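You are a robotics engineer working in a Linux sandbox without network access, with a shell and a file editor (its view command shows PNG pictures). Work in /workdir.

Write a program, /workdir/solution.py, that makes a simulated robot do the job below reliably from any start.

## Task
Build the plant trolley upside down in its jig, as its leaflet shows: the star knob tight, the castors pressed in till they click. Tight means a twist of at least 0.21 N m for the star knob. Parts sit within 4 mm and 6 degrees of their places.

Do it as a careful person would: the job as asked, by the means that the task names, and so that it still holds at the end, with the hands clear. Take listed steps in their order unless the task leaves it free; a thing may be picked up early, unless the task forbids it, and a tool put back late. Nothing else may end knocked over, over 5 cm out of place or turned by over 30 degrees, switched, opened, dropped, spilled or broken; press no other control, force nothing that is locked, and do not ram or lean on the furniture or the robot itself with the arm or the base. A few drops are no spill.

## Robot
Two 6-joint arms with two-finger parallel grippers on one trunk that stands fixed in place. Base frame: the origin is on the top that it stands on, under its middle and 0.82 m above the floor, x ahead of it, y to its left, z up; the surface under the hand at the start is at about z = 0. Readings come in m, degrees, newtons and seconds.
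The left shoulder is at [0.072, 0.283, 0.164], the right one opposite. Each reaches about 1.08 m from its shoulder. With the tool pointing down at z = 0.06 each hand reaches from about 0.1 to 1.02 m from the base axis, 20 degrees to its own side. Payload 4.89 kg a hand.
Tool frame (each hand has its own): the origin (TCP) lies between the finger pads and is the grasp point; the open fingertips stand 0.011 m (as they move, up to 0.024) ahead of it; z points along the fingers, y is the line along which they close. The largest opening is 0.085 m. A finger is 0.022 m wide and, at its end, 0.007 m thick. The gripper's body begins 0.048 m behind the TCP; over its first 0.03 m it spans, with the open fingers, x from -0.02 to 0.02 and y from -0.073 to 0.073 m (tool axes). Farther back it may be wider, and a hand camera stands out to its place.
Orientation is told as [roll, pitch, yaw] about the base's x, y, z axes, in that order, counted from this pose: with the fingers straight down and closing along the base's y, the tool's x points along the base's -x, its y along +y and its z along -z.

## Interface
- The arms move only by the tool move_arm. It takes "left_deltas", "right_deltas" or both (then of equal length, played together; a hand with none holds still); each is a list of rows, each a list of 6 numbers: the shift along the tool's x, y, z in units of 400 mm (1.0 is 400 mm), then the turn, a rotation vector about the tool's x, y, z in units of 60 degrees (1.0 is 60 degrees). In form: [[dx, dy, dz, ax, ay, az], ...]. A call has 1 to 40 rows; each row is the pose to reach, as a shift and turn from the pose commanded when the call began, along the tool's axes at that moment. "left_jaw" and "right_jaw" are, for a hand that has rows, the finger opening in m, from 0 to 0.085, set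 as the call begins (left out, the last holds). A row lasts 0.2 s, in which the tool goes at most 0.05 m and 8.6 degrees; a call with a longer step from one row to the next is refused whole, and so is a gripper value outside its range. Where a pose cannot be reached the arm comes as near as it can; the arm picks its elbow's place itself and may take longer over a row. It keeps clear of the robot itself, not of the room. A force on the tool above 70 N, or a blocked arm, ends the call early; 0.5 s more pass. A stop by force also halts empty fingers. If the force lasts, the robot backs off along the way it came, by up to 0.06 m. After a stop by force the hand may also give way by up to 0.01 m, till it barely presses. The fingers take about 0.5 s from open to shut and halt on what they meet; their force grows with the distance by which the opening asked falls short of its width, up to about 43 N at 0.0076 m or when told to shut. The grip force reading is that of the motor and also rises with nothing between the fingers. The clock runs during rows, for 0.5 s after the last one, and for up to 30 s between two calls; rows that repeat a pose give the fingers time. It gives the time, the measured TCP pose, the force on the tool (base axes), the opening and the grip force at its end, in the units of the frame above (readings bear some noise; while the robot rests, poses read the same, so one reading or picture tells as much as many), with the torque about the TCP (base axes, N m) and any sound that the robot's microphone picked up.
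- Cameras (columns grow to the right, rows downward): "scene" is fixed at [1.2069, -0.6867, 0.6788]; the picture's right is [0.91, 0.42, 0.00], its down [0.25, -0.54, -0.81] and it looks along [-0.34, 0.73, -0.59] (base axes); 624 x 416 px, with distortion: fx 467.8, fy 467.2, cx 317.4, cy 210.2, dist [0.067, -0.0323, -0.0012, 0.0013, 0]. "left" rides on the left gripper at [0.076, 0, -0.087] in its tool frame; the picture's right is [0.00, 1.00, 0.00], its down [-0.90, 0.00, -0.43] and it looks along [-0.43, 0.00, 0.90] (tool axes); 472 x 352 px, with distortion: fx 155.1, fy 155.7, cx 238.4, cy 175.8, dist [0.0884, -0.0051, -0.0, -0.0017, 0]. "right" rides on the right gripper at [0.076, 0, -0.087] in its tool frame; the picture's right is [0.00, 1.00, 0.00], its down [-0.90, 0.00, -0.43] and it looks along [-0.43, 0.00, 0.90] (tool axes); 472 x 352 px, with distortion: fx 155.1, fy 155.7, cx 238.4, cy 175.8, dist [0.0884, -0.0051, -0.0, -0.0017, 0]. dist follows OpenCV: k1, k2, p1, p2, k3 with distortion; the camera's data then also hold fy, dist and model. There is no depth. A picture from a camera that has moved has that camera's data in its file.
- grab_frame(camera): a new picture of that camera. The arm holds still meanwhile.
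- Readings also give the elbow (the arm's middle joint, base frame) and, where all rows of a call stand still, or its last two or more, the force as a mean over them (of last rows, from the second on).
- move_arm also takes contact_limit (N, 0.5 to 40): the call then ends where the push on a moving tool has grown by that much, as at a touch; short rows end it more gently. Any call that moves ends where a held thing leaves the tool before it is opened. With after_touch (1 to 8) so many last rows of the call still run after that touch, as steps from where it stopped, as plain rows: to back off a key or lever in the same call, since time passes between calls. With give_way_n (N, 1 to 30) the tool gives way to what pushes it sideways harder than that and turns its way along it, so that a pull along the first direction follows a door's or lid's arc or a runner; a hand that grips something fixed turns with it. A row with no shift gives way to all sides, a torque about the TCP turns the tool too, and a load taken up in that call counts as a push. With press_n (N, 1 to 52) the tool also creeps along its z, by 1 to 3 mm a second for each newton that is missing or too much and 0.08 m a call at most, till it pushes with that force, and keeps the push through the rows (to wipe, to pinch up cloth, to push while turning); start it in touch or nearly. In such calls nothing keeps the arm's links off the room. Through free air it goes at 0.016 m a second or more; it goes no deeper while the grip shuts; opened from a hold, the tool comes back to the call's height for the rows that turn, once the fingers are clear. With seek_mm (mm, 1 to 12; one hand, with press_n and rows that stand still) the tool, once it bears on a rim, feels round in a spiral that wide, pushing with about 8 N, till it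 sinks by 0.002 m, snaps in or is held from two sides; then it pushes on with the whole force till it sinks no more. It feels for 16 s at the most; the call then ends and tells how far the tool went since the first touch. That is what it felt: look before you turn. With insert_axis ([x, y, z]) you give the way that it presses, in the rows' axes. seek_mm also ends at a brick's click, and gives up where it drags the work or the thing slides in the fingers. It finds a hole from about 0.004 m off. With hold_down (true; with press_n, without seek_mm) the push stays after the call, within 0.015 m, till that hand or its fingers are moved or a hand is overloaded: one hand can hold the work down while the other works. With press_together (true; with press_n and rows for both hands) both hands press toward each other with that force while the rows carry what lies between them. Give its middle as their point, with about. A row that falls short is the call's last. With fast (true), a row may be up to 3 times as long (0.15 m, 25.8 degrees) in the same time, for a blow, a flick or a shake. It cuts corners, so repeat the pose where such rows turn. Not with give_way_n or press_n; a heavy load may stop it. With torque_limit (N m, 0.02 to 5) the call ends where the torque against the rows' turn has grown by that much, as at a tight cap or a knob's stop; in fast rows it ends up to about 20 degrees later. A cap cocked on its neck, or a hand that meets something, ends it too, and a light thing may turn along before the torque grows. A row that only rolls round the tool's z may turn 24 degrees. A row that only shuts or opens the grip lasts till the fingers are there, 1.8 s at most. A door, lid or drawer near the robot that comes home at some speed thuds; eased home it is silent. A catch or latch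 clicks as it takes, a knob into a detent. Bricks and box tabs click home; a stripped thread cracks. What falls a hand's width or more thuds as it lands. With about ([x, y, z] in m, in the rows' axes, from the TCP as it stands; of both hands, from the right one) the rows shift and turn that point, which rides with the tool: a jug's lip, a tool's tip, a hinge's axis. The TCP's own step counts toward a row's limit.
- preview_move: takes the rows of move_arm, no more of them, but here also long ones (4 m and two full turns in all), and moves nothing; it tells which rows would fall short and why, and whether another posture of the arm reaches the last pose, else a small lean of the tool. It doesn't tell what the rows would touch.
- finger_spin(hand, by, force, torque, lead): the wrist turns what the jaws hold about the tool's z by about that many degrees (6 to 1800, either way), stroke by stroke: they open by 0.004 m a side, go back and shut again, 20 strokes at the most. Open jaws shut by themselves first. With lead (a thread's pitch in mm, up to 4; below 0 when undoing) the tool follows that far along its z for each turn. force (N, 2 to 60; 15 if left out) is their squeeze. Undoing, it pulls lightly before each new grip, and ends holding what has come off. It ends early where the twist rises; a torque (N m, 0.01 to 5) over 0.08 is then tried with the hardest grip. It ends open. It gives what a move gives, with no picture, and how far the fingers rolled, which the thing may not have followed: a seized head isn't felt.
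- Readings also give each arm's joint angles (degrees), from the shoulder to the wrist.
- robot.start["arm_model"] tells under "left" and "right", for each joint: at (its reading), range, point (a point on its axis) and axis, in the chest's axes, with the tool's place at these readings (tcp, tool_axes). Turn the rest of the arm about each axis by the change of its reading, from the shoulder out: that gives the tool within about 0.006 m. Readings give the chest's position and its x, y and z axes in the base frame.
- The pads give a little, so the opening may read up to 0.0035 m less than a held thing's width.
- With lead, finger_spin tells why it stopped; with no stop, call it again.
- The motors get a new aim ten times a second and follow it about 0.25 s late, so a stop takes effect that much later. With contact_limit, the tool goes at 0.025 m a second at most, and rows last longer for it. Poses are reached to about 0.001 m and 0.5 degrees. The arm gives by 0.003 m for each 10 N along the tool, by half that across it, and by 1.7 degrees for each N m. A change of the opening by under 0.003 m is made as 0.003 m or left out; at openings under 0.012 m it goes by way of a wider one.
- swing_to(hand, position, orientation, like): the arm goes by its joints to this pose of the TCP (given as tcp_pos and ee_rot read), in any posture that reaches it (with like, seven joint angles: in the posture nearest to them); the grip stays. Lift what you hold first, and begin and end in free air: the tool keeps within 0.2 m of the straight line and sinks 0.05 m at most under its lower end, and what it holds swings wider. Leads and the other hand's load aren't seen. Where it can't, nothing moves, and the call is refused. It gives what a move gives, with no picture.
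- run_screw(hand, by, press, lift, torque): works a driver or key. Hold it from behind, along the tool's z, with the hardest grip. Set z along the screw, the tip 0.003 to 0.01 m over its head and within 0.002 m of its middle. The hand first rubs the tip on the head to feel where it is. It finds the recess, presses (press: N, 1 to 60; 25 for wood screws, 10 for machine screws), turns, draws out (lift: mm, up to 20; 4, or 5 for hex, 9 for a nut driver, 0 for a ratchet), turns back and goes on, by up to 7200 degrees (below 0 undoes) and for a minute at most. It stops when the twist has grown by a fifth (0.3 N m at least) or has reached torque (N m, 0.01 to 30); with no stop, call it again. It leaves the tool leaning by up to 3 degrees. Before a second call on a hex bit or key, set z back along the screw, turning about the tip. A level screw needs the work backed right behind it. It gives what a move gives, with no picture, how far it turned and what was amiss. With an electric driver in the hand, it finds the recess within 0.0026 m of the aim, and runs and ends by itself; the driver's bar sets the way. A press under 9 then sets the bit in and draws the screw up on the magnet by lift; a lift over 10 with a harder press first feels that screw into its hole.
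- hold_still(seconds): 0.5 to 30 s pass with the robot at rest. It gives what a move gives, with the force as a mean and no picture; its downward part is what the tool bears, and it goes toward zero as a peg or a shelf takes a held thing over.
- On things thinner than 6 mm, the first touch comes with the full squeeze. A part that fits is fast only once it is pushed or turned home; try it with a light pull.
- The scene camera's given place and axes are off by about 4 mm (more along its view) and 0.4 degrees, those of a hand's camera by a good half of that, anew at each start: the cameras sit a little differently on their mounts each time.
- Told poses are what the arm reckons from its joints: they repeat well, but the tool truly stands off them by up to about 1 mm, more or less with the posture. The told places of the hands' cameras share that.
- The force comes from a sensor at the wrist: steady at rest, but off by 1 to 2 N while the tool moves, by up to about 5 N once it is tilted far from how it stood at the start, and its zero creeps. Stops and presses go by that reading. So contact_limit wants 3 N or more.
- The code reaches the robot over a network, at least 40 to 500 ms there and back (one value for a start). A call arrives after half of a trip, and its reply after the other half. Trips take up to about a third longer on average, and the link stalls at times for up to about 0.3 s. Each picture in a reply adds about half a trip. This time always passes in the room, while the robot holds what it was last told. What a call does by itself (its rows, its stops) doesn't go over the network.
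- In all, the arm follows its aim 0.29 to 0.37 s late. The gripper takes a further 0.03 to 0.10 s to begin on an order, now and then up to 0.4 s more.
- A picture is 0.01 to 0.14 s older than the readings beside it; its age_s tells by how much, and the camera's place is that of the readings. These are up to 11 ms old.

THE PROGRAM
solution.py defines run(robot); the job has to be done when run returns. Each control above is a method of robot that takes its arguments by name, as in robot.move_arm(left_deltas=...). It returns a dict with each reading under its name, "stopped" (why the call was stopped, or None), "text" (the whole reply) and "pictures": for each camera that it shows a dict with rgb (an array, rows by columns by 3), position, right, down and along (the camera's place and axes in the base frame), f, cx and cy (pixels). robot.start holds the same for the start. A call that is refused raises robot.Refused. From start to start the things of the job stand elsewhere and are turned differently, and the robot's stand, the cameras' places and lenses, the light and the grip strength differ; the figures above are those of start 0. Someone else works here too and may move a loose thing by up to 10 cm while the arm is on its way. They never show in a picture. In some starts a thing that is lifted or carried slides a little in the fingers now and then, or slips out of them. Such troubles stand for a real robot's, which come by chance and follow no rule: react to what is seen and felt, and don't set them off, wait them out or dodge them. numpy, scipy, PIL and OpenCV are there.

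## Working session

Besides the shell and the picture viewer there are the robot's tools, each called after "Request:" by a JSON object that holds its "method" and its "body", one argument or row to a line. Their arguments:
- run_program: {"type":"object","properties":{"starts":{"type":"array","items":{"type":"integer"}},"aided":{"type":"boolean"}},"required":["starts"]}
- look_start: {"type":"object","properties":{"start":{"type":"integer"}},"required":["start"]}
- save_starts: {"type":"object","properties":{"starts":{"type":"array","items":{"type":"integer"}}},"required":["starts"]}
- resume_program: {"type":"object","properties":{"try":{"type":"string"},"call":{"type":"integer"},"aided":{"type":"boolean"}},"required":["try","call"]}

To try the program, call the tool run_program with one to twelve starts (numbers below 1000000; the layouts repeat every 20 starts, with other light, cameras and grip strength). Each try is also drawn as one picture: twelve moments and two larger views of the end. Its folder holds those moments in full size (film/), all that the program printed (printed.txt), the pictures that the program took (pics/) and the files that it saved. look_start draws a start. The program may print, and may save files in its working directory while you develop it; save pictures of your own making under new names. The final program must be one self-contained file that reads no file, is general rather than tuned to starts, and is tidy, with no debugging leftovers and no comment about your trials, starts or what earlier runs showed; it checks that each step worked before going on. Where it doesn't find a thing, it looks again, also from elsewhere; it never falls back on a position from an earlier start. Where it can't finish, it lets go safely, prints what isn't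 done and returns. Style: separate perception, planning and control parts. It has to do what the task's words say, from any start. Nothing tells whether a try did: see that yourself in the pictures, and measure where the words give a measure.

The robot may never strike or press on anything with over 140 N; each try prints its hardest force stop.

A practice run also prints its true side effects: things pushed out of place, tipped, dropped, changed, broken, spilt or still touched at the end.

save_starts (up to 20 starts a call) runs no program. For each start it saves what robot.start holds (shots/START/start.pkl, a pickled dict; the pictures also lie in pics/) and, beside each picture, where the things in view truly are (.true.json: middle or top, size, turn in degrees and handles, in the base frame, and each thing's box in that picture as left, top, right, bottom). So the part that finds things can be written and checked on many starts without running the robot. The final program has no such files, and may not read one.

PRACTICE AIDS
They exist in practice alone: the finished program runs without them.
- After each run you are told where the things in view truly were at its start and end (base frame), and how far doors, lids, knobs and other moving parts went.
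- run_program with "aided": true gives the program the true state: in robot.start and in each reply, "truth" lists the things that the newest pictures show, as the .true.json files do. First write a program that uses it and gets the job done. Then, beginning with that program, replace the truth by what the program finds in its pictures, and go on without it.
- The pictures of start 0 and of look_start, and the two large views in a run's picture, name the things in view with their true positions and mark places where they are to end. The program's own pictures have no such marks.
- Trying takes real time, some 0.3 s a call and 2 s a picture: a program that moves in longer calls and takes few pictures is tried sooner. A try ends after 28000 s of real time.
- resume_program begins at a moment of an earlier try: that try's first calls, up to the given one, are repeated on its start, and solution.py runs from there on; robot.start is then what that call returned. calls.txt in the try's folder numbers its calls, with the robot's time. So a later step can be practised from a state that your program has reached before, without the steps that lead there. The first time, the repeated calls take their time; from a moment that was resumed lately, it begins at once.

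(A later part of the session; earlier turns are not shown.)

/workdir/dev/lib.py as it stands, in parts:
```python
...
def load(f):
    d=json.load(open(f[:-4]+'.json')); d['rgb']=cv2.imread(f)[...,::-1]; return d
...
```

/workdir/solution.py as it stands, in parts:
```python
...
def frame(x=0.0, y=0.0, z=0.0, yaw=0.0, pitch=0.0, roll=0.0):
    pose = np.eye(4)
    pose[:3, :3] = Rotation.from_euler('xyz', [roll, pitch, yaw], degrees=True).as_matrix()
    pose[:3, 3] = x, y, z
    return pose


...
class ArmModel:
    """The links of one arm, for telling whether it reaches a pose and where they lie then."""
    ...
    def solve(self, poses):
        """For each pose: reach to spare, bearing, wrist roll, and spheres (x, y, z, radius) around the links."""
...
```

```bash
cd /workdir; sed -n 1,330p src/1_perception.py
```

```text
# ======================================================================================
# Perception
# ======================================================================================

FAINTEST_EDGE = 5.0             # grey levels a pixel
GREYS = {'white', 'steel', 'tyre', 'dark'}
BLEED = 0.4                     # pixels by which a light patch may look wider than it is


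def blurred(image, pixels):
    return cv2.GaussianBlur(image.astype(np.float32), (0, 0), pixels)


def quantile(values, weights, share):
    order = np.argsort(values)
    return values[order][np.searchsorted(np.cumsum(weights[order]), share * weights.sum())]


class View:
    """A picture with its camera's geometry and the things that stand in the camera's way."""

    def __init__(self, picture, told, mount=np.zeros(6), screens=(), side=None):
        self.rgb = blurred(np.asarray(picture['rgb'])[..., :3], 0.6)
        self.focal = np.array([picture['f'], picture.get('fy', picture['f'])])
        self.centre = np.array([picture['cx'], picture['cy']])
        self.lens = np.array(picture.get('dist', np.zeros(5)), float)
        self.told, self.screens, self.side = told, list(screens), side
        self.remount(mount)

    @staticmethod
    def of_scene(picture):
        told = frame(*picture['position'])
        left, _, right = np.linalg.svd(np.array([picture['right'], picture['down'], picture['along']]).T)
        told[:3, :3] = left @ right
        return View(picture, told)

    @staticmethod
    def of_hand(picture, tool, opening, mount, side):
        """The camera's place follows from the tool's pose, so that what it sees is placed as the fingers need it."""
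        return View(picture, tool @ CAMERA_IN_TOOL, mount, [(tool, gripper_pieces(opening))], side)

    def remount(self, mount):
        self.pose = twisted(self.told, mount)

    def among(self, parts):
        """The same view, knowing that these parts may hide what lies behind them."""
        view = copy.copy(self)
        view.screens = self.screens + [(part.pose, part.kind.pieces) for part in parts]
        return view

    def balance(self, board):
        """Scales the colours so that the lit parts of the kit's board, the bluest thing there, have its usual one."""
        points = carried(board.pose, cuboid(BOARD.low * (1, 1, 0), BOARD.high, (60, 60, 1)))
        points = points[self.shows(points)]
        if len(points) > 20:
            colours, areas = self.colours(self.project(points)) + 1, length(points - place(self.pose), axis=1) ** -2
            blueness = np.log(colours) @ (-0.5, -0.5, 1.0)
            bare = blueness > quantile(blueness, areas, 0.8) - 0.05
            colours, light = colours[bare], colours[bare].sum(axis=1)
            lit = (light >= quantile(light, areas[bare], 0.5)) & (light <= quantile(light, areas[bare], 0.9))
            scaled = self.rgb * (BOARD_COLOUR / np.median(colours[lit], axis=0)).astype(np.float32)
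            clipped = np.clip((self.rgb - 235) / 15, 0, 1)
            self.rgb = scaled + clipped * (scaled.max(axis=-1, keepdims=True) - scaled)

    def flat(self, points):
        local = (points - place(self.pose)) @ self.pose[:3, :3]
        return local[..., :2] / np.maximum(local[..., 2:], 1e-3)

    def project(self, points):
        x, y = np.moveaxis(np.clip(self.flat(points), -2.5, 2.5), -1, 0)
        k1, k2, p1, p2, k3 = self.lens
        square = x * x + y * y
        bounded = np.minimum(square, 4.0)
        scale = 1 + bounded * (k1 + bounded * (k2 + bounded * k3))
        bent = [x * scale + 2 * p1 * x * y + p2 * (square + 2 * x * x),
                y * scale + p1 * (square + 2 * y * y) + 2 * p2 * x * y]
        return np.stack(bent, axis=-1) * self.focal + self.centre

    def colours(self, pixels, image=None):
        image = self.rgb if image is None else image
        flat = pixels.reshape(-1, 2).astype(np.float32)
        padded = np.vstack([flat, np.zeros((-len(flat) % 512 + 512, 2), np.float32)]).reshape(-1, 512, 2)
        values = cv2.remap(image, padded, None, cv2.INTER_LINEAR, borderMode=cv2.BORDER_REPLICATE)
        return values.reshape(-1, 3)[:len(flat)].reshape(pixels.shape[:-1] + (3,))

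    def shows(self, points):
        """Which points lie in the picture with nothing known in front of them."""
        pixels = self.project(points)
        seen = np.all((pixels > 3) & (pixels < np.array(self.rgb.shape[1::-1]) - 4), axis=-1)
        seen &= (points - place(self.pose)) @ self.pose[:3, 2] > 0.01
        for pose, pieces in self.screens:
            local, eye = carried(inverse(pose), points), place(inverse(pose) @ self.pose)
            for piece in pieces:
                if piece.solid:
                    seen &= ~crosses(local, eye, piece.planes, grow=0.001)
        return seen

    def silhouette(self, clouds):
        """Which pixels some convex solids cover."""
        covered = np.zeros(self.rgb.shape[:2], np.uint8)
        for cloud in clouds:
            ahead = cloud[np.abs(self.flat(cloud)).max(axis=1) < 2.5]
            if len(ahead):
                cv2.fillConvexPoly(covered, cv2.convexHull(self.project(ahead).round().astype(np.int32)), 1)
        return covered > 0

    def shows_well(self, kind, pose):
        """Whether the picture shows a whole part, and from above."""
        steep = unit(place(self.pose) - place(pose))[2] > 0.65
        return steep and self.shows(carried(pose, 0.2 * kind.middle + 0.8 * cuboid(kind.low, kind.high))).all()


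@dataclass
class Outline:
    """Samples of the edges that a part would show: points in its axes and normals in the picture."""
    points: np.ndarray
    normals: np.ndarray
    contrasts: np.ndarray
    owners: np.ndarray


def outline_of(view, kind, pose, spacing=1.5):
    eye = place(inverse(pose) @ view.pose)
    samples = [np.zeros((0, 9))]
    for number, piece in enumerate(kind.pieces):
        edge_on = not piece.solid and abs(unit(eye - piece.cloud.mean(axis=0)) @ piece.normal) < 0.25
        if piece.contrast is None or edge_on:
            continue
        flat = view.flat(carried(pose, piece.cloud)) * view.focal
        order = cv2.convexHull(flat.astype(np.float32), returnPoints=False)[:, 0]
        order = np.r_[order, order[0]][::-1 if piece.hole else 1]
        run = np.r_[0, np.cumsum(length(np.diff(flat[order], axis=0), axis=1))]
        count = int(np.clip(run[-1] / spacing, 12, 160))
        steps = (np.arange(count) + 0.5) * run[-1] / count
        before, points, after = (np.stack([np.interp((steps + ahead) % run[-1], run, axis)
                                           for axis in piece.cloud[order].T], axis=1) for ahead in (-0.7, 0, 0.7))
        along = unit(view.project(carried(pose, after)) - view.project(carried(pose, before)))
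        seen = view.shows(carried(pose, points))
        for other in kind.pieces:
            if other.solid and other is not piece:
                blends = piece.solid and other.stuff == piece.stuff
                seen &= ~crosses(points, eye, other.planes, -0.0003, -1.0 if blends else 0.0)
        samples.append(np.c_[points, along[:, 1], -along[:, 0], np.tile(piece.contrast + (number,), (count, 1))][seen])
    samples = np.vstack(samples)
    return Outline(samples[:, :3], samples[:, 3:5], samples[:, 5:8], samples[:, 8].astype(int))


def edge_strength(view, pixels, outline):
    """How sharply the colour steps at these pixels (..., sample, 2) in the way the outline expects."""
    step = (view.colours(pixels - 0.7 * outline.normals) - view.colours(pixels + 0.7 * outline.normals)) / 1.4
    return np.where(outline.contrasts.any(axis=1), (step * outline.contrasts).sum(axis=-1), length(step, axis=-1))


def nearest_edges(view, pixels, outline, reach):
    """For each sample: how far along its normal the picture's edge lies, and how much to trust it."""
    offsets = np.arange(-reach - 0.5, reach + 0.75, 0.5)
    strength = edge_strength(view, pixels + offsets[:, None, None] * outline.normals, outline)
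    strength *= 200 / (view.colours(pixels).mean(axis=-1) + 50)
    inner, before, after = strength[1:-1], strength[:-2], strength[2:]
    peaks = np.where((inner >= before) & (inner >= after), inner, 0)
    best = (peaks * np.exp(-0.5 * (offsets[1:-1, None] / reach) ** 2)).argmax(axis=0), np.arange(len(pixels))
    bend = np.minimum(before[best] - 2 * inner[best] + after[best], -1e-6)
    gaps = offsets[1:-1][best[0]] + 0.25 * np.clip((before[best] - after[best]) / bend, -1, 1)
    return gaps, np.clip((peaks[best] - 0.6 * FAINTEST_EDGE) / (1.4 * FAINTEST_EDGE), 0, 1)


def tints(colours):
    """Lightness, and how warm and how green the colours are for it."""
    red, green, blue = np.moveaxis(colours, -1, 0)
    light = (red + green + blue) / 3 + 1
    return light, (red - blue) / light, (green - (red + blue) / 2) / light


def looks_like(stuff, colours):
    """Which colours could be this stuff, in light or shade."""
    light, warm, verdant = tints(colours)
    plain = (verdant < 0.12) & (warm < 0.2)
    return {'green': verdant > 0.09,
            'wood': (warm > -0.1) & (verdant < 0.15),
            'white': (verdant < 0.12) & (warm < 0.13) & (light > 80),
            'steel': plain,
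            'tyre': plain & (light > 45),
            'dark': plain & (light < 125),
            None: light > 0}[stuff]


def stands_out_as(stuff, colours):
    """How much, from 0 to 1, the colours are this stuff rather than board, wood or shadow."""
    light, warm, verdant = tints(colours)
    grey = np.minimum.reduce([(0.1 - verdant) / 0.04, (0.15 - warm) / 0.08, (warm + 0.23) / 0.07])
    return np.clip({'green': (verdant - 0.1) / 0.1,
                    'wood': np.minimum((warm - 0.05) / 0.1, (0.15 - verdant) / 0.05),
                    'white': np.minimum(grey, (light - 100) / 80),
                    'steel': np.minimum(grey, (light - 70) / 50),
                    'tyre': np.minimum(grey, (light - 40) / 80),
                    'dark': np.minimum(grey, (140 - light) / 40),
                    'paper': np.minimum.reduce([grey, (warm + 0.14) / 0.06, (light - 60) / 30]),
                    'cool': 1 - warm / 0.4,
                    'shade': np.minimum((140 - light) / 60, (0.15 - verdant) / 0.05)}[stuff], 0, 1)


def right_stuff(view, kind, pixels, outline):
    """Which samples have their piece's colour on its side of the outline."""
    colours = view.colours(pixels - 2.0 * outline.normals)
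    right = np.zeros(len(pixels), bool)
    for number in np.unique(outline.owners):
        own = outline.owners == number
        right[own] = looks_like(kind.pieces[number].stuff, colours[own])
    return right


def fit(views, kind, guess, spread, pivot=None, reaches=(3.0, 2.0, 2.0, 1.5)):
    """Moves a pose till the part's outline lies on the pictures' edges, allowing for light that bleeds over them.

    spread tells how far the pose may be off, as three shifts and three turns along the pivot's axes.
    Returns the pose and the share of the outline that the pictures bear out.
    """
    pivot = frame(*place(guess)) if pivot is None else pivot
    held = inverse(pivot) @ guess
    scale = np.r_[spread[:3], np.radians(spread[3:])]
    state = np.zeros(7)
    for reach in reaches:
        pose = twisted(pivot, state[:6] * scale) @ held
        nudged = twisted(pivot, (state[:6] + 0.01 * np.eye(6)) * scale) @ held
        slopes, gaps, trust, tinted, shares = [], [], [], [], []
        for view in views:
            outline = outline_of(view, kind, pose)
            pixels = view.project(carried(pose, outline.points))
            moves = ((view.project(carried(nudged, outline.points)) - pixels) * outline.normals).sum(axis=-1).T / 0.01
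            inner, outer = (view.colours(pixels + way * outline.normals).mean(axis=-1) for way in (-2.5, 2.5))
            bleed = BLEED * np.tanh((inner - outer) / 50)
            pixels += state[6] * bleed[:, None] * outline.normals
            found = nearest_edges(view, pixels, outline, reach)
            slopes.append(np.c_[moves, bleed])
            gaps.append(found[0])
            trust.append(found[1])
            tinted.append(right_stuff(view, kind, pixels, outline))
            shares.append(1 / np.maximum(np.bincount(outline.owners)[outline.owners], 12) ** 0.7)
        slopes, gaps, trust, tinted, shares = map(np.concatenate, (slopes, gaps, trust, tinted, shares))
        if len(gaps) < 10:
            return guess, 0.0
        step = np.zeros(7)
        for _ in range(5):
            weights = trust / (1 + ((gaps - slopes @ step) / (0.3 * reach)) ** 2) ** 2
            step = np.linalg.solve(slopes.T * weights @ slopes + np.eye(7), slopes.T * weights @ gaps - state)
        state += step
    leeway = 0.7 + 0.0005 * views[0].focal[0] / length(place(guess) - place(views[0].pose))
    agreed = trust * tinted * (np.abs(gaps - slopes @ step) < leeway)
    return twisted(pivot, state[:6] * scale) @ held, float(np.average(agreed, weights=shares))


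def sweep(view, kind, guess, radius, yaws=(0,), axes=np.eye(3)[:2]):
    """The pose near a guess, shifted along two axes and turned about the vertical, with the strongest edges."""
    pitch = max(length(place(guess) - place(view.pose)) / view.focal[0], radius / 12)
    steps = np.arange(-np.ceil(radius / pitch), np.ceil(radius / pitch) + 1) * pitch
    shifts = np.stack(np.meshgrid(steps, steps), axis=-1).reshape(-1, 2) @ axes
    best, best_pose = -np.inf, guess
    for yaw in yaws:
        pose = shifted(frame(yaw=yaw) @ shifted(guess, -place(guess)), place(guess))
        outline = outline_of(view, kind, pose, spacing=2.5)
        if len(outline.points) >= 8:
            strength = edge_strength(view, view.project(carried(pose, outline.points) + shifts[:, None]), outline)
            score = np.tanh(strength / (4 * FAINTEST_EDGE)).mean(axis=1)
            if score.max() > best:
                best, best_pose = score.max(), shifted(pose, shifts[score.argmax()])
    return best_pose


def find_sheet(views, stuff, sheet, guess, reach, step):
    """Where near a guess a rectangle has its stuff just inside its edges and not just outside, or None.

    reach tells how far to look: two level shifts and a turn.
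    """
    middle, half = (sheet.high + sheet.low) / 2, (sheet.high - sheet.low) / 2
    grid = cuboid((-1, -1, 0), (1, 1, 0), (16, 16, 1))
    border = grid[np.abs(grid).max(axis=1) == 1]
    steps = [np.arange(-extent, extent + 1e-6, pitch) for extent, pitch in zip(reach, (step, step, 200 * step))]
    shifts = np.array(list(itertools.product(*steps[:2], [0.0])))
    turns = [shifted(frame(yaw=yaw) @ shifted(guess, -place(guess)), place(guess)) for yaw in steps[2]]
    scores = np.zeros((len(turns), len(shifts)))
    for view in views:
        image = blurred(np.dstack([stands_out_as(stuff, view.rgb)] * 3), 1.5)
        image[[0, -1]] = image[:, [0, -1]] = 0.5
        for (number, turn), way in itertools.product(enumerate(turns), (-1, 1)):
            pixels = view.project(carried(turn, middle + border * (half + way * step)) + shifts[:, None])
            scores[number] -= way * view.colours(pixels, image)[..., 0].mean(axis=1)
    turn, shift = np.unravel_index(scores.argmax(), scores.shape)
    return shifted(turns[turn], shifts[shift]) if scores.max() > 0.25 else None


def fit_sheet(views, sheet, guess):
    return fit(views, sheet, guess, (0.01, 0.01, 0, 0, 0, 2), reaches=(12.0, 8.0, 5.0, 3.0, 2.0))[0]


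def find_board(view):
    """The kit's board, cool-coloured on the warm table within the hands' reach, or None."""
    pose = find_sheet([view], 'cool', BOARD, frame(0.75, 0.0, BOARD_THICKNESS), (0.35, 0.4, 12), 0.015)
    return None if pose is None else Part(BOARD, fit_sheet([view], BOARD, pose))


def find_leaflet(view, board):
    """The leaflet that leans behind the board, or None."""
    behind = board.pose @ frame(BOARD.low[0] - 0.09, 0.0, -BOARD_THICKNESS, pitch=LEAFLET_SLOPE)
    pose = find_sheet([view], 'paper', LEAFLET, behind, (0.11, 0.4, 10), 0.01)
    return None if pose is None else Part(LEAFLET, fit_sheet([view], LEAFLET, pose))


def sight_board(views, board):
    """Brings the board's pose up to date from the hands' pictures; the scene camera may be some cm off."""
    pose = find_sheet(views, 'cool', BOARD, board.pose, (0.05, 0.05, 4), 0.005)
    board.pose = fit_sheet(views, BOARD, board.pose if pose is None else pose)


def sight_leaflet(views, leaflet):
    """The same for the leaflet."""
    for reach, step in (((0.05, 0.05, 4), 0.005), ((0.006, 0.006, 1.2), 0.0015)):
        pose = find_sheet(views, 'paper', LEAFLET, leaflet.pose, reach, step)
        leaflet.pose = leaflet.pose if pose is None else pose


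def find_labels(views, board):
    """The white label on the board's far edge, if there is one, since it could be taken for a part."""
    pose = find_sheet(views, 'white', LABEL, board.pose @ frame(x=BOARD.high[0] - 0.015), (0.009, 0.36, 0), 0.003)
    return [] if pose is None else [Part(LABEL, pose, fitted=True)]


def likely_spots(view, board, patch, height, most):
    """Points at a height over the board where the picture shows a patch of some stuff, the clearest first."""
```

```bash
cd /workdir; sed -n 330,630p src/1_perception.py
```

```text
    """Points at a height over the board where the picture shows a patch of some stuff, the clearest first."""
    stuff, size, _ = patch
    pitch = 0.002
    points = carried(shifted(board.pose, UP * height), level_grid(BOARD.high + 0.12, pitch))
    shown = view.shows(points.reshape(-1, 3)).reshape(points.shape[:2])
    likeness = stands_out_as(stuff, view.colours(view.project(points))) * shown
    centre, surround = (blurred(likeness, share * size / pitch) for share in (0.3, 0.6))
    clearness = (centre - surround) * shown * (unit(place(view.pose) - points)[..., 2] > 0.6)
    peaks = (clearness > 0.04) & (clearness == cv2.dilate(clearness, np.ones((9, 9))))
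    return points[peaks][np.argsort(-clearness[peaks])][:most]


LEVEL_SPREAD = (0.005, 0.005, 0, 0, 0, 6)
LEAST_MATCH, SURE_MATCH = 0.5, 0.7


def borne_out(kind, pose, match):
    """Whether a match is good enough. A lying castor has faint edges: grey on blue and black on black."""
    return match > (0.38 if kind.edges(pose) is CASTOR.whole else LEAST_MATCH)


def recognise(view, kind, guess, radius):
    """The part standing upright with its middle near a guess, turned any way, and how well the picture bears it out."""
    middle = kind.middle * (1, 1, 0)
    span = 1 if kind.turns is ROUND else 360 // len(kind.turns)
    tries = []
    for yaw in range(0, span, 12):
        pose = frame(*place(guess), yaw=yaw) @ frame(*-middle) @ frame(pitch=kind.droop)
        tries.append(fit([view], kind, sweep(view, kind, pose, radius), LEVEL_SPREAD, reaches=(2.5, 1.5)))
    tries.sort(key=lambda found: -found[1])
    return max((fit([view], kind, pose, LEVEL_SPREAD) for pose, _ in tries[:4]), key=lambda found: found[1])


def sight(view, part, world, radius=0.006):
    """Brings a resting part's pose up to date from a picture. Tells whether it is there."""
    view, edges = view.among(world.near(part.middle, part)), part.kind.edges(part.pose)
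    yaws = range(-32, 33, 8) if edges is KNOB else (0,)
    pose, match = fit([view], edges, sweep(view, edges, part.pose, radius, yaws), LEVEL_SPREAD)
    there = borne_out(part.kind, pose, match)
    if there:
        part.pose = pose
    return there


def sight_seat(view, seat, world):
    """Brings the pose of the part that carries a seat up to date, going by the seat's hole where it has one.

    Tells whether that part is there.
    """
    seen = sight(view, seat.base, world, 0.004)
    if seat.kind in (GUARD, SOCKET):
        hole = shifted(seat.pose, -UP * place(seat.offset)[2])
        found, match = fit([view.among(world.near(place(hole), seat.base))], HOLE, hole, LEVEL_SPREAD)
        if match > LEAST_MATCH:
            seat.base.pose = shifted(seat.base.pose, place(found) - place(hole))
    return seen


def stuff_maps(view, kind, world):
    """For each stuff of a kind: how much each pixel speaks for it (1) or against it (-1); 0 on known look-alikes."""
    stuffs = set(kind.appearance.stuffs)
    alike = {None} | stuffs | (GREYS if stuffs & GREYS else set())
    known = view.silhouette(carried(pose, piece.cloud) for pose, pieces in view.among(world.things()).screens
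                            for piece in pieces if piece.solid and piece.stuff in alike)
    if 'wood' in stuffs:
        known |= ~view.silhouette([world.board.cloud])
    known[[0, -1]] = known[:, [0, -1]] = True
    return {stuff: blurred(np.where(known, 0.0, 2 * stands_out_as(stuff, view.rgb) - 1), 1.0) for stuff in stuffs}


def stray_spots(views, kind, world, near, radius):
    """Points where the pictures show a kind's colours on nothing known, the clearest and the nearest first."""
    pitch, size = 0.003, np.sort(kind.high - kind.low)[1]
    plane = level_grid(BOARD.high[:2] + (0.08, 0.2), pitch)
    layers = np.array([carried(world.board.pose, plane + UP * (0.3 * size + raised)) for raised in (0, 0.012, 0.024)])
    total, count = np.zeros((2,) + layers.shape[:3], np.float32)
    for view in views:
        likeness = np.clip(np.max(list(stuff_maps(view, kind, world).values()), axis=0) + 0.5, 0, 1)
        shown = view.shows(layers.reshape(-1, 3)).reshape(count.shape) & (unit(place(view.pose) - layers)[..., 2] > 0.6)
        total += shown * view.colours(view.project(layers), np.dstack([likeness] * 3))[..., 0] ** 3
        count += shown
    clearness = np.array([blurred(layer, 0.25 * size / pitch) - blurred(layer, 0.7 * size / pitch)
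                          for layer in total / (count + 0.5)])
    clearness /= 1 + (layers[..., 2] - world.floor) / 0.2
    best = clearness.max(axis=0)
    peaks = np.argwhere((best > 0.02) & (best == cv2.dilate(best, np.ones((13, 13)))))
    spots = [(layers[clearness[:, i, j].argmax(), i, j], best[i, j]) for i, j in peaks]
    ranked = [(value / (1 + (length((spot - near)[:2]) / radius) ** 2), spot) for spot, value in spots]
    return [spot for value, spot in sorted(ranked, key=lambda item: -item[0]) if value > 0.015]


def coverage(views, maps, kind, poses):
    """For each pose, how well the part's silhouettes would cover its colours in the pictures."""
    look, total = kind.appearance, 0.0
    points = carried(poses, look.points)
    for view, images in zip(views, maps):
        to_eye = np.einsum('ij,ijk->ik', place(view.pose) - points.mean(axis=1), poses[:, :3, :3])
        areas = look.areas[(to_eye @ look.DIRECTIONS.T).argmax(axis=1)]
        pixels = view.project(points).astype(np.float32)
        for stuff, image in images.items():
            own = look.stuffs == stuff
            total += (cv2.remap(image, pixels[:, own].copy(), None, cv2.INTER_LINEAR) * areas[:, own]).sum(axis=1)
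    return total / len(views)


def climb(score, pivot, spread, count):
    """Scatters poses round a pivot and lets each climb a score. Returns those that kept up, the best first."""
    random = np.random.default_rng(0)
    spread = np.r_[spread[:3], np.radians(spread[3:])]
    poses = twisted(pivot, random.normal(size=(count, 6)) * spread)
    scores = score(poses)
    for step in range(48):
        stride = np.minimum(spread, [0.005] * 3 + [0.3 * (step % 2)] * 3) * 0.95 ** step
        tried = twisted(poses, random.normal(size=(len(poses), 6)) * stride)
        gains = score(tried) - scores
        poses[gains > 0], scores = tried[gains > 0], scores + np.maximum(gains, 0)
        if step % 8 == 7:
            best = np.argsort(-scores)[:int(0.65 * len(scores))]
            poses, scores = poses[best], scores[best]
    return poses


def distinct(poses, kind, most):
    """The first poses that are clearly turned against each other."""
    kept = []
    for pose in poses:
        alike = turned(pose, kind.turns)[:, :3, :3]
        if len(kept) < most and all(np.einsum('ijk,jk->i', alike, other[:3, :3]).max() < 2.9 for other in kept):
            kept.append(pose)
    return kept


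def settled(kind, pose, world):
    """A measured pose, set right: level if it nearly is, and bearing on the nearest support under the part."""
    if kind is WASHER and pose[2, 2] < 0:
        pose = pose @ frame(*2 * kind.middle, roll=180)
    if abs(pose[2, 2]) > 0.993 and kind is not CROSS_BEAM:
        pose = frame(*Part(kind, pose).middle, heading(pose), roll=180 * (pose[2, 2] < 0)) @ frame(*-kind.middle)
    cloud = carried(pose, kind.cloud)
    gaps = [cloud[:, 2] - world.ground(cloud)]
    for thing in world.near(place(pose)):
        gap = cloud[:, 2] - thing.cloud[:, 2].max()
        gaps.append(gap[(gap > -0.003) & (thing.box.distance(cloud - np.outer(gap + 0.001, UP)) < 0)])
    least = np.concatenate(gaps).min()
    return shifted(pose, -least * UP) if least < 0.003 else pose


def find_tumbled(views, kind, point, world):
    """The part that lies near a point, any way up, as (pose, match)."""
    maps = [stuff_maps(view, kind, world) for view in views]
    things = world.near(point)
    views = [view.among(things) for view in views]
    size, centred = kind.high - kind.low, frame(*-kind.middle)
    boxes = [thing.box for thing in things if thing.kind is not CASTOR and thing.box.distance(point) < length(size)]

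    def likelihood(poses):
        """Its colours count for a pose; reaching into the ground or, unless upright, into things counts against it."""
        clouds = carried(poses, kind.appearance.points[:40])
        tipped = poses[:, 2, 2:3] < 0.99
        sunk = [world.ground(clouds) - clouds[..., 2]] + [-box.distance(clouds) * tipped for box in boxes]
        return coverage(views, maps, kind, poses) - np.clip(np.max(sunk, axis=(0, 2)) - 0.002, 0, None) / 0.02

    def best_fit(guesses):
        spread, reaches = (0.004, 0.004, 0.004, 10, 10, 10), (4.0, 3.0, 2.0, 2.0, 1.5)
        found = [fit(views, kind.whole, guess, spread, guess @ inverse(centred), reaches) for guess in guesses]
        scores = likelihood(np.array([pose for pose, _ in found]))
        best = (scores + [match for _, match in found]).argmax()
        return found[best][0], found[best][1] * (scores[best] > 0.1)

    shift = max(0.008, size.max() / 7)
    scatter = (shift, shift, 0.008, kind.tumbles, kind.tumbles, 170)
    swarm = climb(lambda poses: likelihood(poses @ centred), frame(*point), scatter, 1500)
    pose, match = best_fit(distinct(swarm @ centred, kind, 16))
    if kind.blind:
        pose, match = best_fit(pose @ np.array(kind.blind))
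    return settled(kind, pose, world), match


def between_pads(tool):
    """A frame between the finger pads, with y across them and z along them as steeply down as can be."""
    return tool @ frame(z=0.015, pitch=np.degrees(np.arctan2(-tool[2, 0], -tool[2, 2])))


def find_gripped(view, tool, load):
    """How a part lies in the fingers that closed on it where it rested, and how well the picture bears that out."""
    kind, pivot, taken = load.part.kind, between_pads(tool), tool @ load.hold
    spread = (0.001, 0.002, 0.0002, 0.2, 0.3, 8.0 if kind is KNOB else 0.3)
    guesses = {aside: shifted(taken, aside * pivot[:3, 0]) for aside in (0, -0.0025, 0.0025)}
    found = [(*fit([view], kind.edges(taken), guess, spread, pivot, (4.0, 3.0, 2.0, 1.5)), aside)
             for aside, guess in guesses.items()]
    pose, match, _ = max(found, key=lambda item: item[1] - 20 * abs(item[2]))
    return (inverse(tool) @ pose, match) if match > LEAST_MATCH else (load.hold, 0.0)


def find_held(view, tool, load):
    """How a carried part lies in the fingers: as before or, if the picture tells so, slid and tipped."""
    hold = load.hold if load.match else find_gripped(view, tool, load)[0]
    kind, pivot, taken = load.part.kind, between_pads(tool), tool @ hold
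    edges = kind.edges(taken)
    pose, match = fit([view], edges, taken, (0.00005, 0.001, 0.00005, 0.1, 0.1, 0.1), pivot, (3.0, 2.0, 1.5))
    taken = pose if match > LEAST_MATCH else taken
    found = [(max(match, 0.35) + 0.17, taken)]
    if match < max(load.match, 0.7) - 0.12:
        slides = np.arange(-0.004 * bool(load.doubts), 0.027, 0.003)
        for slide, tip in itertools.product(slides, (0, -6, 6, -14, 14, -25, 25, -38, 38)):
            slid, sway = pivot @ frame(z=slide), 400 * max(slide - 0.005, 0)
            guess = slid @ frame(pitch=tip) @ inverse(pivot) @ taken
            if Part(kind, guess).box.distance(place(tool @ frame(z=0.02))) < 0.004:
                spread = (0.0004, 0.0005, 0.002, 0.2, 1 + abs(tip) / 4 + sway, 0.3)
                pose, match = fit([view], edges, guess, spread, slid)
                tipped = tilt(inverse(taken) @ pose) - 1.5 * sway
                found.append((match - np.interp(tipped, (0, 8, 40), (0, 0.1, 0.18)), pose))
    pose = max(found, key=lambda item: item[0])[1]
    if length(place(pose) - place(taken)) > 0.01:
        pivot = shifted(pivot, Part(kind, pose).middle - place(pivot))
        pose = fit([view], edges, pose, (0.002, 0.0005, 0.002, 0.2, 8, 0.3), pivot, (3.0, 3.0, 2.0, 2.0))[0]
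    return inverse(tool) @ pose


def find_beams(views, world):
    """Beams that lie flat, known by their pairs of holes, as (pose, match)."""
    holes = []
    for view in views:
        for spot in likely_spots(view, world.board, HOLE.patches[0], HOLE.stands, 16):
            pose, match = fit([view], HOLE, sweep(view, HOLE, frame(*spot), 0.004), LEVEL_SPREAD)
            if match > LEAST_MATCH and all(length(place(pose) - hole) > 0.01 for hole in holes):
                holes.append(place(pose))
    guesses = [frame(*(a + b) / 2, yaw=np.degrees(np.arctan2(*(b - a)[1::-1])))
               for a, b in itertools.combinations(holes, 2) if abs(length(a - b) - 2 * HOLE_PITCH) < 0.012]
    return [max((fit([view], STUDDED_BEAM, guess, LEVEL_SPREAD) for view in views
                 if view.shows(carried(guess, circle(HOLE_PITCH, count=2))).any()), key=lambda found: found[1])
            for guess in guesses]


def find_parts(views, kind, world):
    """All upright parts of a kind that the pictures agree on, as (pose, match), the best first."""
    if kind is CROSS_BEAM:
        return sorted((item for item in find_beams(views, world) if item[1] > SURE_MATCH), key=lambda item: -item[1])
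    found = []
    for view, patch in itertools.product(views, kind.patches):
        for spot in likely_spots(view, world.board, patch, kind.stands + patch[2], 12):
            if any(match > 0.85 and Part(kind, pose).box.distance(spot) < 0 for pose, match in found):
                continue
            pose, match = recognise(view, kind, frame(*spot[:2], world.floor + kind.stands), 0.3 * patch[1])
            if match > LEAST_MATCH and view.shows_well(kind, pose):
                matches = [match] + [fit([other], kind, sweep(other, kind, pose, 0.003), LEVEL_SPREAD)[1]
                                     for other in views if other is not view and other.shows_well(kind, pose)]
                found.append((pose, sum(matches) / (len(matches) + 0.15)))
    return sorted((item for item in found if item[1] > LEAST_MATCH), key=lambda item: -item[1])


def find_marks(views, world):
    """Round holes at the heights where the kit has them, as (kind, pose)."""
    marks = []
    for kind, view in itertools.product((SOCKET, GUARD, HOLE), views):
        patch = kind.patches[0]
        for spot in likely_spots(view, world.board, patch, kind.stands + patch[2], 10):
            if all(length(spot - place(pose)) > 0.025 for _, pose in marks):
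                pose, match = recognise(view, kind, frame(*spot[:2], world.floor + kind.stands), 0.3 * patch[1])
                if match > 0.85 and view.shows_well(kind, pose):
                    marks.append((SOCKET if kind is SOCKET else HOLE, pose))
    return marks


def calibrate(views, marks):
    """How a hand's camera truly sits on its mount, from round marks that it saw from several sides."""
    mount = np.zeros(6)
    spread = np.r_[[0.003] * 3, [np.radians(0.25)] * 3]
    points = np.array([place(pose) for _, pose in marks])
    for radius in (0.008, 0.002):
        sightings = []
        for view, (number, (kind, _)) in itertools.product(views, enumerate(marks)):
            view.remount(mount)
            guess = frame(*points[number])
            around = carried(guess, circle(0.02, count=8))
            if view.shows(around).all() and unit(place(view.pose) - points[number])[2] > 0.7:
                pose, match = fit([view], kind, sweep(view, kind, guess, radius), LEVEL_SPREAD)
                if match > 0.65:
                    sightings.append((view, number, view.project(place(pose))))

        def misses(values):
            moved = points + np.c_[values[6:].reshape(-1, 2), np.zeros(len(points))] * 0.01
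            errors = [values]
            for view, number, pixel in sightings:
                view.remount(values[:6] * spread)
                errors.append((view.project(moved[number]) - pixel) / 0.3)
            return np.concatenate(errors)

        solved = least_squares(misses, np.r_[mount / spread, np.zeros(2 * len(points))], loss='soft_l1', f_scale=1.5)
        mount = solved.x[:6] * spread
        points[:, :2] += solved.x[6:].reshape(-1, 2) * 0.01
    for view in views:
        view.remount(mount)
    return mount, len(sightings), float(np.median(np.abs(solved.fun[len(solved.x):])) * 0.3 if sightings else np.inf)
```

```bash
cd /workdir; ls; ls -t tries 2>/dev/null | head -20; ls -d */ 
```

```text
__pycache__
build.sh
dev
pics
runs
shots
solution.py
src
start0
__pycache__/
dev/
pics/
runs/
shots/
src/
start0/
```

```bash
cd /workdir; ls -t runs | head -20; d=$(ls -d runs/*2011* | tail -1); echo $d; ls $d; sed -n 335,352p $d/calls.txt | cut -c1-400; cat $d/printed.txt | cut -c1-300 | tail -30
```

```text
034_start2011
033_start2011
032_start2011
031_start2011
030_start2011
030_start2008
030_start2009
030_start2012
030_start2010
030_start2006
030_start2007
029_start2000
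029_start2004
029_start2005
029_start2003
029_start2001
029_start2002
028_start150
028_start151
028_start148
runs/034_start2011
calls.txt
film
film.png
printed.txt
solution.py
335 913.8 s move_arm
336 932.5 s move_arm
337 933.7 s move_arm
338 935.0 s move_arm
339 936.2 s move_arm
340 937.4 s move_arm
341 938.6 s move_arm
342 940.3 s move_arm
343 942.8 s move_arm
344 944.2 s move_arm
345 945.6 s move_arm
346 950.7 s move_arm
347 955.4 s move_arm
348 955.7 s grab_frame
349 959.9 s move_arm
350 960.2 s grab_frame
351 964.4 s move_arm
352 964.7 s grab_frame
time: 994.3
left_tcp_pos: [0.9435, 0.0886, 0.1182]
left_ee_rot: [1.4, 43.7, -178.1]
left_ft_force: [-1.3, -1.4, -3.1]
left_torque: [0.16, -0.36, 0.18]
left_width: 0.0381
left_grasp_force: 40.7
left_joint angles: [15.1, 56.2, 0.0, 60.2, 159.2, 100.3, -167.6]
left_elbow: [0.3991, 0.3209, 0.4001]
left joints allow a turn about the tool's z of: [0.0, -340.0]
```

```bash
cd /workdir; for d in runs/031_start2011 runs/032_start2011 runs/033_start2011; do echo == $d; cat $d/printed.txt | cut -c1-400 | head -30; done; cat runs/030_start2011/printed.txt | cut -c1-300; python3 - <<'E'
import pickle
s=pickle.load(open('shots/500/start.pkl','rb'))
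print(s['arm_model']['left']['range'], s['arm_model']['left']['at'])
E
```

```text
== runs/031_start2011
time: 932.5
left_tcp_pos: [0.9472, 0.0895, 0.0878]
left_ee_rot: [0.3, 23.5, -178.4]
left_ft_force: [4.2, 2.0, 9.3]
left_mean force: [-1.02, -0.49, 8.24]
left_torque: [0.29, -0.22, 0.13]
left_width: 0.0381
left_grasp_force: 41.6
left_joint angles: [13.8, 61.7, 0.0, 42.2, 126.7, 95.8, -165.8]
left_elbow: [0.422, 0.324, 0.365]
left joints allow a turn about the tool's z of: [10.0, -340.0]
the left tool went since the first touch: [-0.0033, -0.0006, -0.0001]
== runs/032_start2011
time: 938.6
left_tcp_pos: [0.9471, 0.0897, 0.0861]
left_ee_rot: [0.5, 24.4, -178.2]
left_ft_force: [1.4, 4.5, 32.4]
left_torque: [0.22, 0.16, 0.1]
left_width: 0.0381
left_grasp_force: 41.6
left_joint angles: [13.8, 61.4, 0.0, 43.7, 128.8, 95.9, -165.8]
left_elbow: [0.4211, 0.3239, 0.3671]
left joints allow a turn about the tool's z of: [10.0, -340.0]
heard: snap
== runs/033_start2011
time: 944.2
left_tcp_pos: [0.9451, 0.0881, 0.1187]
left_ee_rot: [0.8, 22.7, -178.1]
left_ft_force: [-0.6, 0.3, 1.8]
left_torque: [-0.05, 0.01, 0.0]
left_width: 0.0528
left_grasp_force: 0.0
left_joint angles: [13.8, 60.3, 0.0, 40.0, 122.5, 95.2, -165.5]
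left_elbow: [0.4171, 0.3249, 0.3741]
left joints allow a turn about the tool's z of: [10.0, -340.0]
Trying again: the fingers missed the washer.
Trying again: the end guard slipped out.
Trying again: the left hand fell short.
Trying again: the castor does not seem to sit right.
Giving up: the castor was not found.
Not done: 4 x castor.
[[-170.0, 170.0], [-95.0, 112.0], [0.0, 0.0], [2.0, 164.0], [-66.0, 273.0], [-170.0, 170.0], [-175.0, 175.0]] [-9.41, 1.86, 0.0, 90.36, 92.14, 90.02, -9.37]
```

```bash
cd /workdir; python3 - <<'E'
import pickle, numpy as np, importlib.util
spec=importlib.util.spec_from_file_location('s','solution.py'); S=importlib.util.module_from_spec(spec); import sys; sys.modules['s']=S; spec.loader.exec_module(S)
s=pickle.load(open('shots/500/start.pkl','rb'))
m=s['arm_model']['left']
for p,a,at in zip(m['point'],m['axis'],m['at']): print(np.round(p,3),np.round(a,3),at)
A=S.ArmModel(s,'left'); print(A.upper,A.fore,A.span,A.base,A.offset,A.wrist,A.tool)
P=np.array(m['point']); ax=np.array(m['axis'][1])
u=P[3]-P[1]; f=P[4]-P[3]; u-=ax*(u@ax); f-=ax*(f@ax)
print('bend',np.degrees(np.arccos(u@f/np.linalg.norm(u)/np.linalg.norm(f))))
for pos,rot in (([0.9451, 0.0881, 0.1187],[0.8, 22.7, -178.1]),([0.9471, 0.0897, 0.0861],[0.5, 24.4, -178.2]),([0.9435, 0.0886, 0.1182],[1.4, 43.7, -178.1])):
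    pose=S.frame(*pos,rot[2],rot[1],rot[0])@S.FINGERS_DOWN
    r=A.solve(pose[None]); st=A.span-r[0][0]
    print(r[:3], 'interior',np.degrees(np.arccos((A.upper**2+A.fore**2-st**2)/2/A.upper/A.fore)))
E
```

```text
[0.06 0.42 0.  ] [ 0.  0. -1.] -9.41
[0.083 0.284 0.   ] [-0.164  0.986  0.   ] 1.86
[0.083 0.284 0.   ] [0. 0. 0.] 0.0
[0.075 0.415 0.425] [-0.164  0.986  0.   ] 90.36
[0.461 0.479 0.41 ] [ 0.164 -0.986  0.   ] 92.14
[0.482 0.354 0.41 ] [ 0.986  0.164 -0.002] 90.02
[0.58 0.37 0.31] [ 0.002 -0.     1.   ] -9.37
0.42500243667971865 0.39205739905624315 0.8091212568174949 [0.060268 0.419876 0.1642  ] -0.13399102143855995 0.10000181597626409 0.24205419000000003
bend 90.37582877155131
(array([0.04139062]), array([-13.74367613]), array([-165.53470774])) interior 139.94370377373167
(array([0.05065769]), array([-13.79795292]), array([-165.74898868])) interior 136.3003986968173
(array([0.10266572]), array([-15.02514905]), array([-167.65043457])) interior 119.62706864260329
```

```bash
cd /workdir; cat > solution.py <<'E'
def run(robot):
    def show(r):
        print('\n'.join(l for l in r['text'].splitlines() if not l.startswith('right') and not l.startswith('chest')))
        print('---')
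    show(robot.start)
    show(robot.move_arm(left_deltas=[[0,0,0,0,0,0]]*4))
    show(robot.move_arm(left_deltas=[[0,0,-0.025,0,0,0]]*4))
E
```

```text
(no output)
```

Request:
{"method": "resume_program", "body": {
  "try": "030_start2011",
  "call": 344
}}

```text
start 2011: the program ran to its end; ended at 948 s after 2 calls; force stops 0; side effects: none; picture: runs/035_start2011/film.png
truly, at the start (base frame, m): cross beam middle [0.855, -0.125, 0.024], turned -180.0 degrees; wide washer middle [0.95, 0.2, 0.026], turned 90.0 degrees; end guard middle [0.926, -0.295, 0.021], turned 180.0 degrees; castor socket middle [0.955, 0.305, 0.027], turned 90.0 degrees; end guard middle [0.93, -0.203, 0.021], turned 90.0 degrees; castor socket middle [0.955, 0.365, 0.027], turned 90.0 degrees; end guard middle [0.82, -0.299, 0.021], turned -90.0 degrees; castor socket middle [0.955, 0.425, 0.027], turned 90.0 degrees; end guard middle [0.816, -0.207, 0.021], turned 180.0 degrees; castor socket middle [0.955, 0.485, 0.027], turned 90.0 degrees; star knob middle [0.76, 0.2, 0.023], turned 90.0 degrees; twin castor middle [0.755, 0.354, 0.049], turned 90.0 degrees; twin castor middle [0.755, 0.469, 0.049], turned 90.0 degrees; twin castor middle [0.84, 0.354, 0.049], turned 90.0 degrees; twin castor middle [0.84, 0.469, 0.049], turned 90.0 degrees; wooden dowel middle [0.416, 0.385, 0.007], turned -91.0 degrees
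truly, at the end (base frame, m): cross beam middle [0.852, 0.089, 0.024], turned -179.0 degrees; wide washer middle [0.851, 0.09, 0.037], turned 75.0 degrees; end guard middle [0.852, -0.03, 0.03], turned -90.0 degrees; castor socket middle [0.968, 0.09, 0.032], turned 72.0 degrees; end guard middle [0.732, 0.088, 0.03], turned -179.0 degrees; castor socket middle [0.852, -0.026, 0.032], turned 75.0 degrees; end guard middle [0.852, 0.209, 0.03], turned 90.0 degrees; castor socket middle [0.852, 0.206, 0.032], turned 73.0 degrees; end guard middle [0.972, 0.091, 0.03], turned 1.0 degrees; castor socket middle [0.736, 0.088, 0.032], turned 60.0 degrees; star knob middle [0.852, 0.089, 0.049], turned 61.0 degrees; twin castor middle [0.752, 0.354, 0.049], turned 90.0 degrees; twin castor middle [0.954, 0.09, 0.059], turned -178.0 degrees; twin castor middle [0.837, 0.354, 0.049], turned 90.0 degrees; twin castor middle [0.837, 0.469, 0.049], turned 90.0 degrees; studded beam middle [0.852, 0.089, 0.03], turned 90.0 degrees
time: 944.2
left_tcp_pos: [0.9451, 0.0881, 0.1187]
left_ee_rot: [0.8, 22.7, -178.1]
left_ft_force: [-0.6, 0.3, 1.8]
left_torque: [-0.05, 0.01, 0.0]
left_width: 0.0528
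left_grasp_force: 0.0
left_joint angles: [13.8, 60.3, 0.0, 40.0, 122.5, 95.2, -165.5]
left_elbow: [0.4171, 0.3249, 0.3741]
left joints allow a turn about the tool's z of: [10.0, -340.0]
---
time: 946.0
left_tcp_pos: [0.9452, 0.0882, 0.1186]
left_ee_rot: [0.8, 22.7, -178.1]
left_ft_force: [-0.7, 0.2, 1.4]
left_mean force: [-0.66, 0.07, 1.52]
left_torque: [-0.04, -0.02, 0.0]
left_width: 0.0528
left_grasp_force: 0.0
left_joint angles: [13.7, 60.3, 0.0, 40.0, 122.5, 95.2, -165.6]
left_elbow: [0.4171, 0.3249, 0.3741]
left joints allow a turn about the tool's z of: [10.0, -340.0]
---
time: 947.9
left_tcp_pos: [0.9405, 0.0882, 0.1279]
left_ee_rot: [0.8, 22.7, -178.1]
left_ft_force: [-1.0, -0.7, 1.7]
left_mean force: [-0.98, -0.36, 1.82]
left_torque: [0.1, -0.04, 0.06]
left_width: 0.0528
left_grasp_force: 0.1
left_joint angles: [13.8, 59.2, 0.0, 40.9, 122.2, 95.2, -165.5]
left_elbow: [0.4129, 0.326, 0.382]
left joints allow a turn about the tool's z of: [10.0, -340.0]
---
```

```bash
cd /workdir; cat > solution.py <<'E'
def run(robot):
    def show(r):
        print('\n'.join(l for l in r['text'].splitlines() if not l.startswith('right') and not l.startswith('chest') and 'elbow' not in l and 'allow' not in l))
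        print('---')
    show(robot.start)
E
```

```text
(no output)
```

Request:
{"method": "resume_program", "body": {
  "try": "030_start2011",
  "call": 342
}}

```text
start 2011: the program ran to its end; ended at 940 s after 0 calls; force stops 0; side effects: tr castor1 is still touched; picture: runs/036_start2011/film.png
truly, at the start (base frame, m): cross beam middle [0.855, -0.125, 0.024], turned -180.0 degrees; wide washer middle [0.95, 0.2, 0.026], turned 90.0 degrees; end guard middle [0.926, -0.295, 0.021], turned 180.0 degrees; castor socket middle [0.955, 0.305, 0.027], turned 90.0 degrees; end guard middle [0.93, -0.203, 0.021], turned 90.0 degrees; castor socket middle [0.955, 0.365, 0.027], turned 90.0 degrees; end guard middle [0.82, -0.299, 0.021], turned -90.0 degrees; castor socket middle [0.955, 0.425, 0.027], turned 90.0 degrees; end guard middle [0.816, -0.207, 0.021], turned 180.0 degrees; castor socket middle [0.955, 0.485, 0.027], turned 90.0 degrees; star knob middle [0.76, 0.2, 0.023], turned 90.0 degrees; twin castor middle [0.755, 0.354, 0.049], turned 90.0 degrees; twin castor middle [0.755, 0.469, 0.049], turned 90.0 degrees; twin castor middle [0.84, 0.354, 0.049], turned 90.0 degrees; twin castor middle [0.84, 0.469, 0.049], turned 90.0 degrees; wooden dowel middle [0.416, 0.385, 0.007], turned -91.0 degrees
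truly, at the end (base frame, m): cross beam middle [0.852, 0.089, 0.024], turned -179.0 degrees; wide washer middle [0.851, 0.09, 0.037], turned 75.0 degrees; end guard middle [0.852, -0.03, 0.03], turned -90.0 degrees; castor socket middle [0.968, 0.09, 0.032], turned 72.0 degrees; end guard middle [0.732, 0.088, 0.03], turned -179.0 degrees; castor socket middle [0.852, -0.026, 0.032], turned 75.0 degrees; end guard middle [0.852, 0.209, 0.03], turned 90.0 degrees; castor socket middle [0.852, 0.206, 0.032], turned 73.0 degrees; end guard middle [0.972, 0.091, 0.03], turned 1.0 degrees; castor socket middle [0.736, 0.088, 0.032], turned 60.0 degrees; star knob middle [0.852, 0.089, 0.049], turned 61.0 degrees; twin castor middle [0.752, 0.354, 0.049], turned 90.0 degrees; twin castor middle [0.954, 0.09, 0.059], turned -178.0 degrees; twin castor middle [0.837, 0.354, 0.049], turned 90.0 degrees; twin castor middle [0.837, 0.469, 0.049], turned 90.0 degrees; studded beam middle [0.852, 0.089, 0.03], turned 90.0 degrees
time: 940.3
left_tcp_pos: [0.9477, 0.0896, 0.0864]
left_ee_rot: [0.4, 23.8, -178.3]
left_ft_force: [6.5, 2.2, 11.2]
left_torque: [0.29, -0.33, 0.16]
left_width: 0.0381
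left_grasp_force: 41.3
left_joint angles: [13.8, 61.8, 0.0, 42.5, 127.4, 95.8, -165.8]
---
```

Request:
{"method": "resume_program", "body": {
  "try": "030_start2011",
  "call": 343
}}

```text
start 2011: the program ran to its end; ended at 943 s after 0 calls; force stops 0; side effects: none; picture: runs/037_start2011/film.png
truly, at the start (base frame, m): cross beam middle [0.855, -0.125, 0.024], turned -180.0 degrees; wide washer middle [0.95, 0.2, 0.026], turned 90.0 degrees; end guard middle [0.926, -0.295, 0.021], turned 180.0 degrees; castor socket middle [0.955, 0.305, 0.027], turned 90.0 degrees; end guard middle [0.93, -0.203, 0.021], turned 90.0 degrees; castor socket middle [0.955, 0.365, 0.027], turned 90.0 degrees; end guard middle [0.82, -0.299, 0.021], turned -90.0 degrees; castor socket middle [0.955, 0.425, 0.027], turned 90.0 degrees; end guard middle [0.816, -0.207, 0.021], turned 180.0 degrees; castor socket middle [0.955, 0.485, 0.027], turned 90.0 degrees; star knob middle [0.76, 0.2, 0.023], turned 90.0 degrees; twin castor middle [0.755, 0.354, 0.049], turned 90.0 degrees; twin castor middle [0.755, 0.469, 0.049], turned 90.0 degrees; twin castor middle [0.84, 0.354, 0.049], turned 90.0 degrees; twin castor middle [0.84, 0.469, 0.049], turned 90.0 degrees; wooden dowel middle [0.416, 0.385, 0.007], turned -91.0 degrees
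truly, at the end (base frame, m): cross beam middle [0.852, 0.089, 0.024], turned -179.0 degrees; wide washer middle [0.851, 0.09, 0.037], turned 75.0 degrees; end guard middle [0.852, -0.03, 0.03], turned -90.0 degrees; castor socket middle [0.968, 0.09, 0.032], turned 72.0 degrees; end guard middle [0.732, 0.088, 0.03], turned -179.0 degrees; castor socket middle [0.852, -0.026, 0.032], turned 75.0 degrees; end guard middle [0.852, 0.209, 0.03], turned 90.0 degrees; castor socket middle [0.852, 0.206, 0.032], turned 73.0 degrees; end guard middle [0.972, 0.091, 0.03], turned 1.0 degrees; castor socket middle [0.736, 0.088, 0.032], turned 60.0 degrees; star knob middle [0.852, 0.089, 0.049], turned 61.0 degrees; twin castor middle [0.752, 0.354, 0.049], turned 90.0 degrees; twin castor middle [0.954, 0.09, 0.059], turned -178.0 degrees; twin castor middle [0.837, 0.354, 0.049], turned 90.0 degrees; twin castor middle [0.837, 0.469, 0.049], turned 90.0 degrees; studded beam middle [0.852, 0.089, 0.03], turned 90.0 degrees
time: 942.8
left_tcp_pos: [0.9477, 0.0897, 0.0864]
left_ee_rot: [0.4, 23.8, -178.3]
left_ft_force: [-1.1, -1.1, 1.9]
left_mean force: [-0.96, -1.08, 1.99]
left_torque: [0.14, -0.04, 0.09]
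left_width: 0.0528
left_grasp_force: 0.1
left_joint angles: [13.8, 61.8, 0.0, 42.5, 127.4, 95.8, -165.8]
---
```

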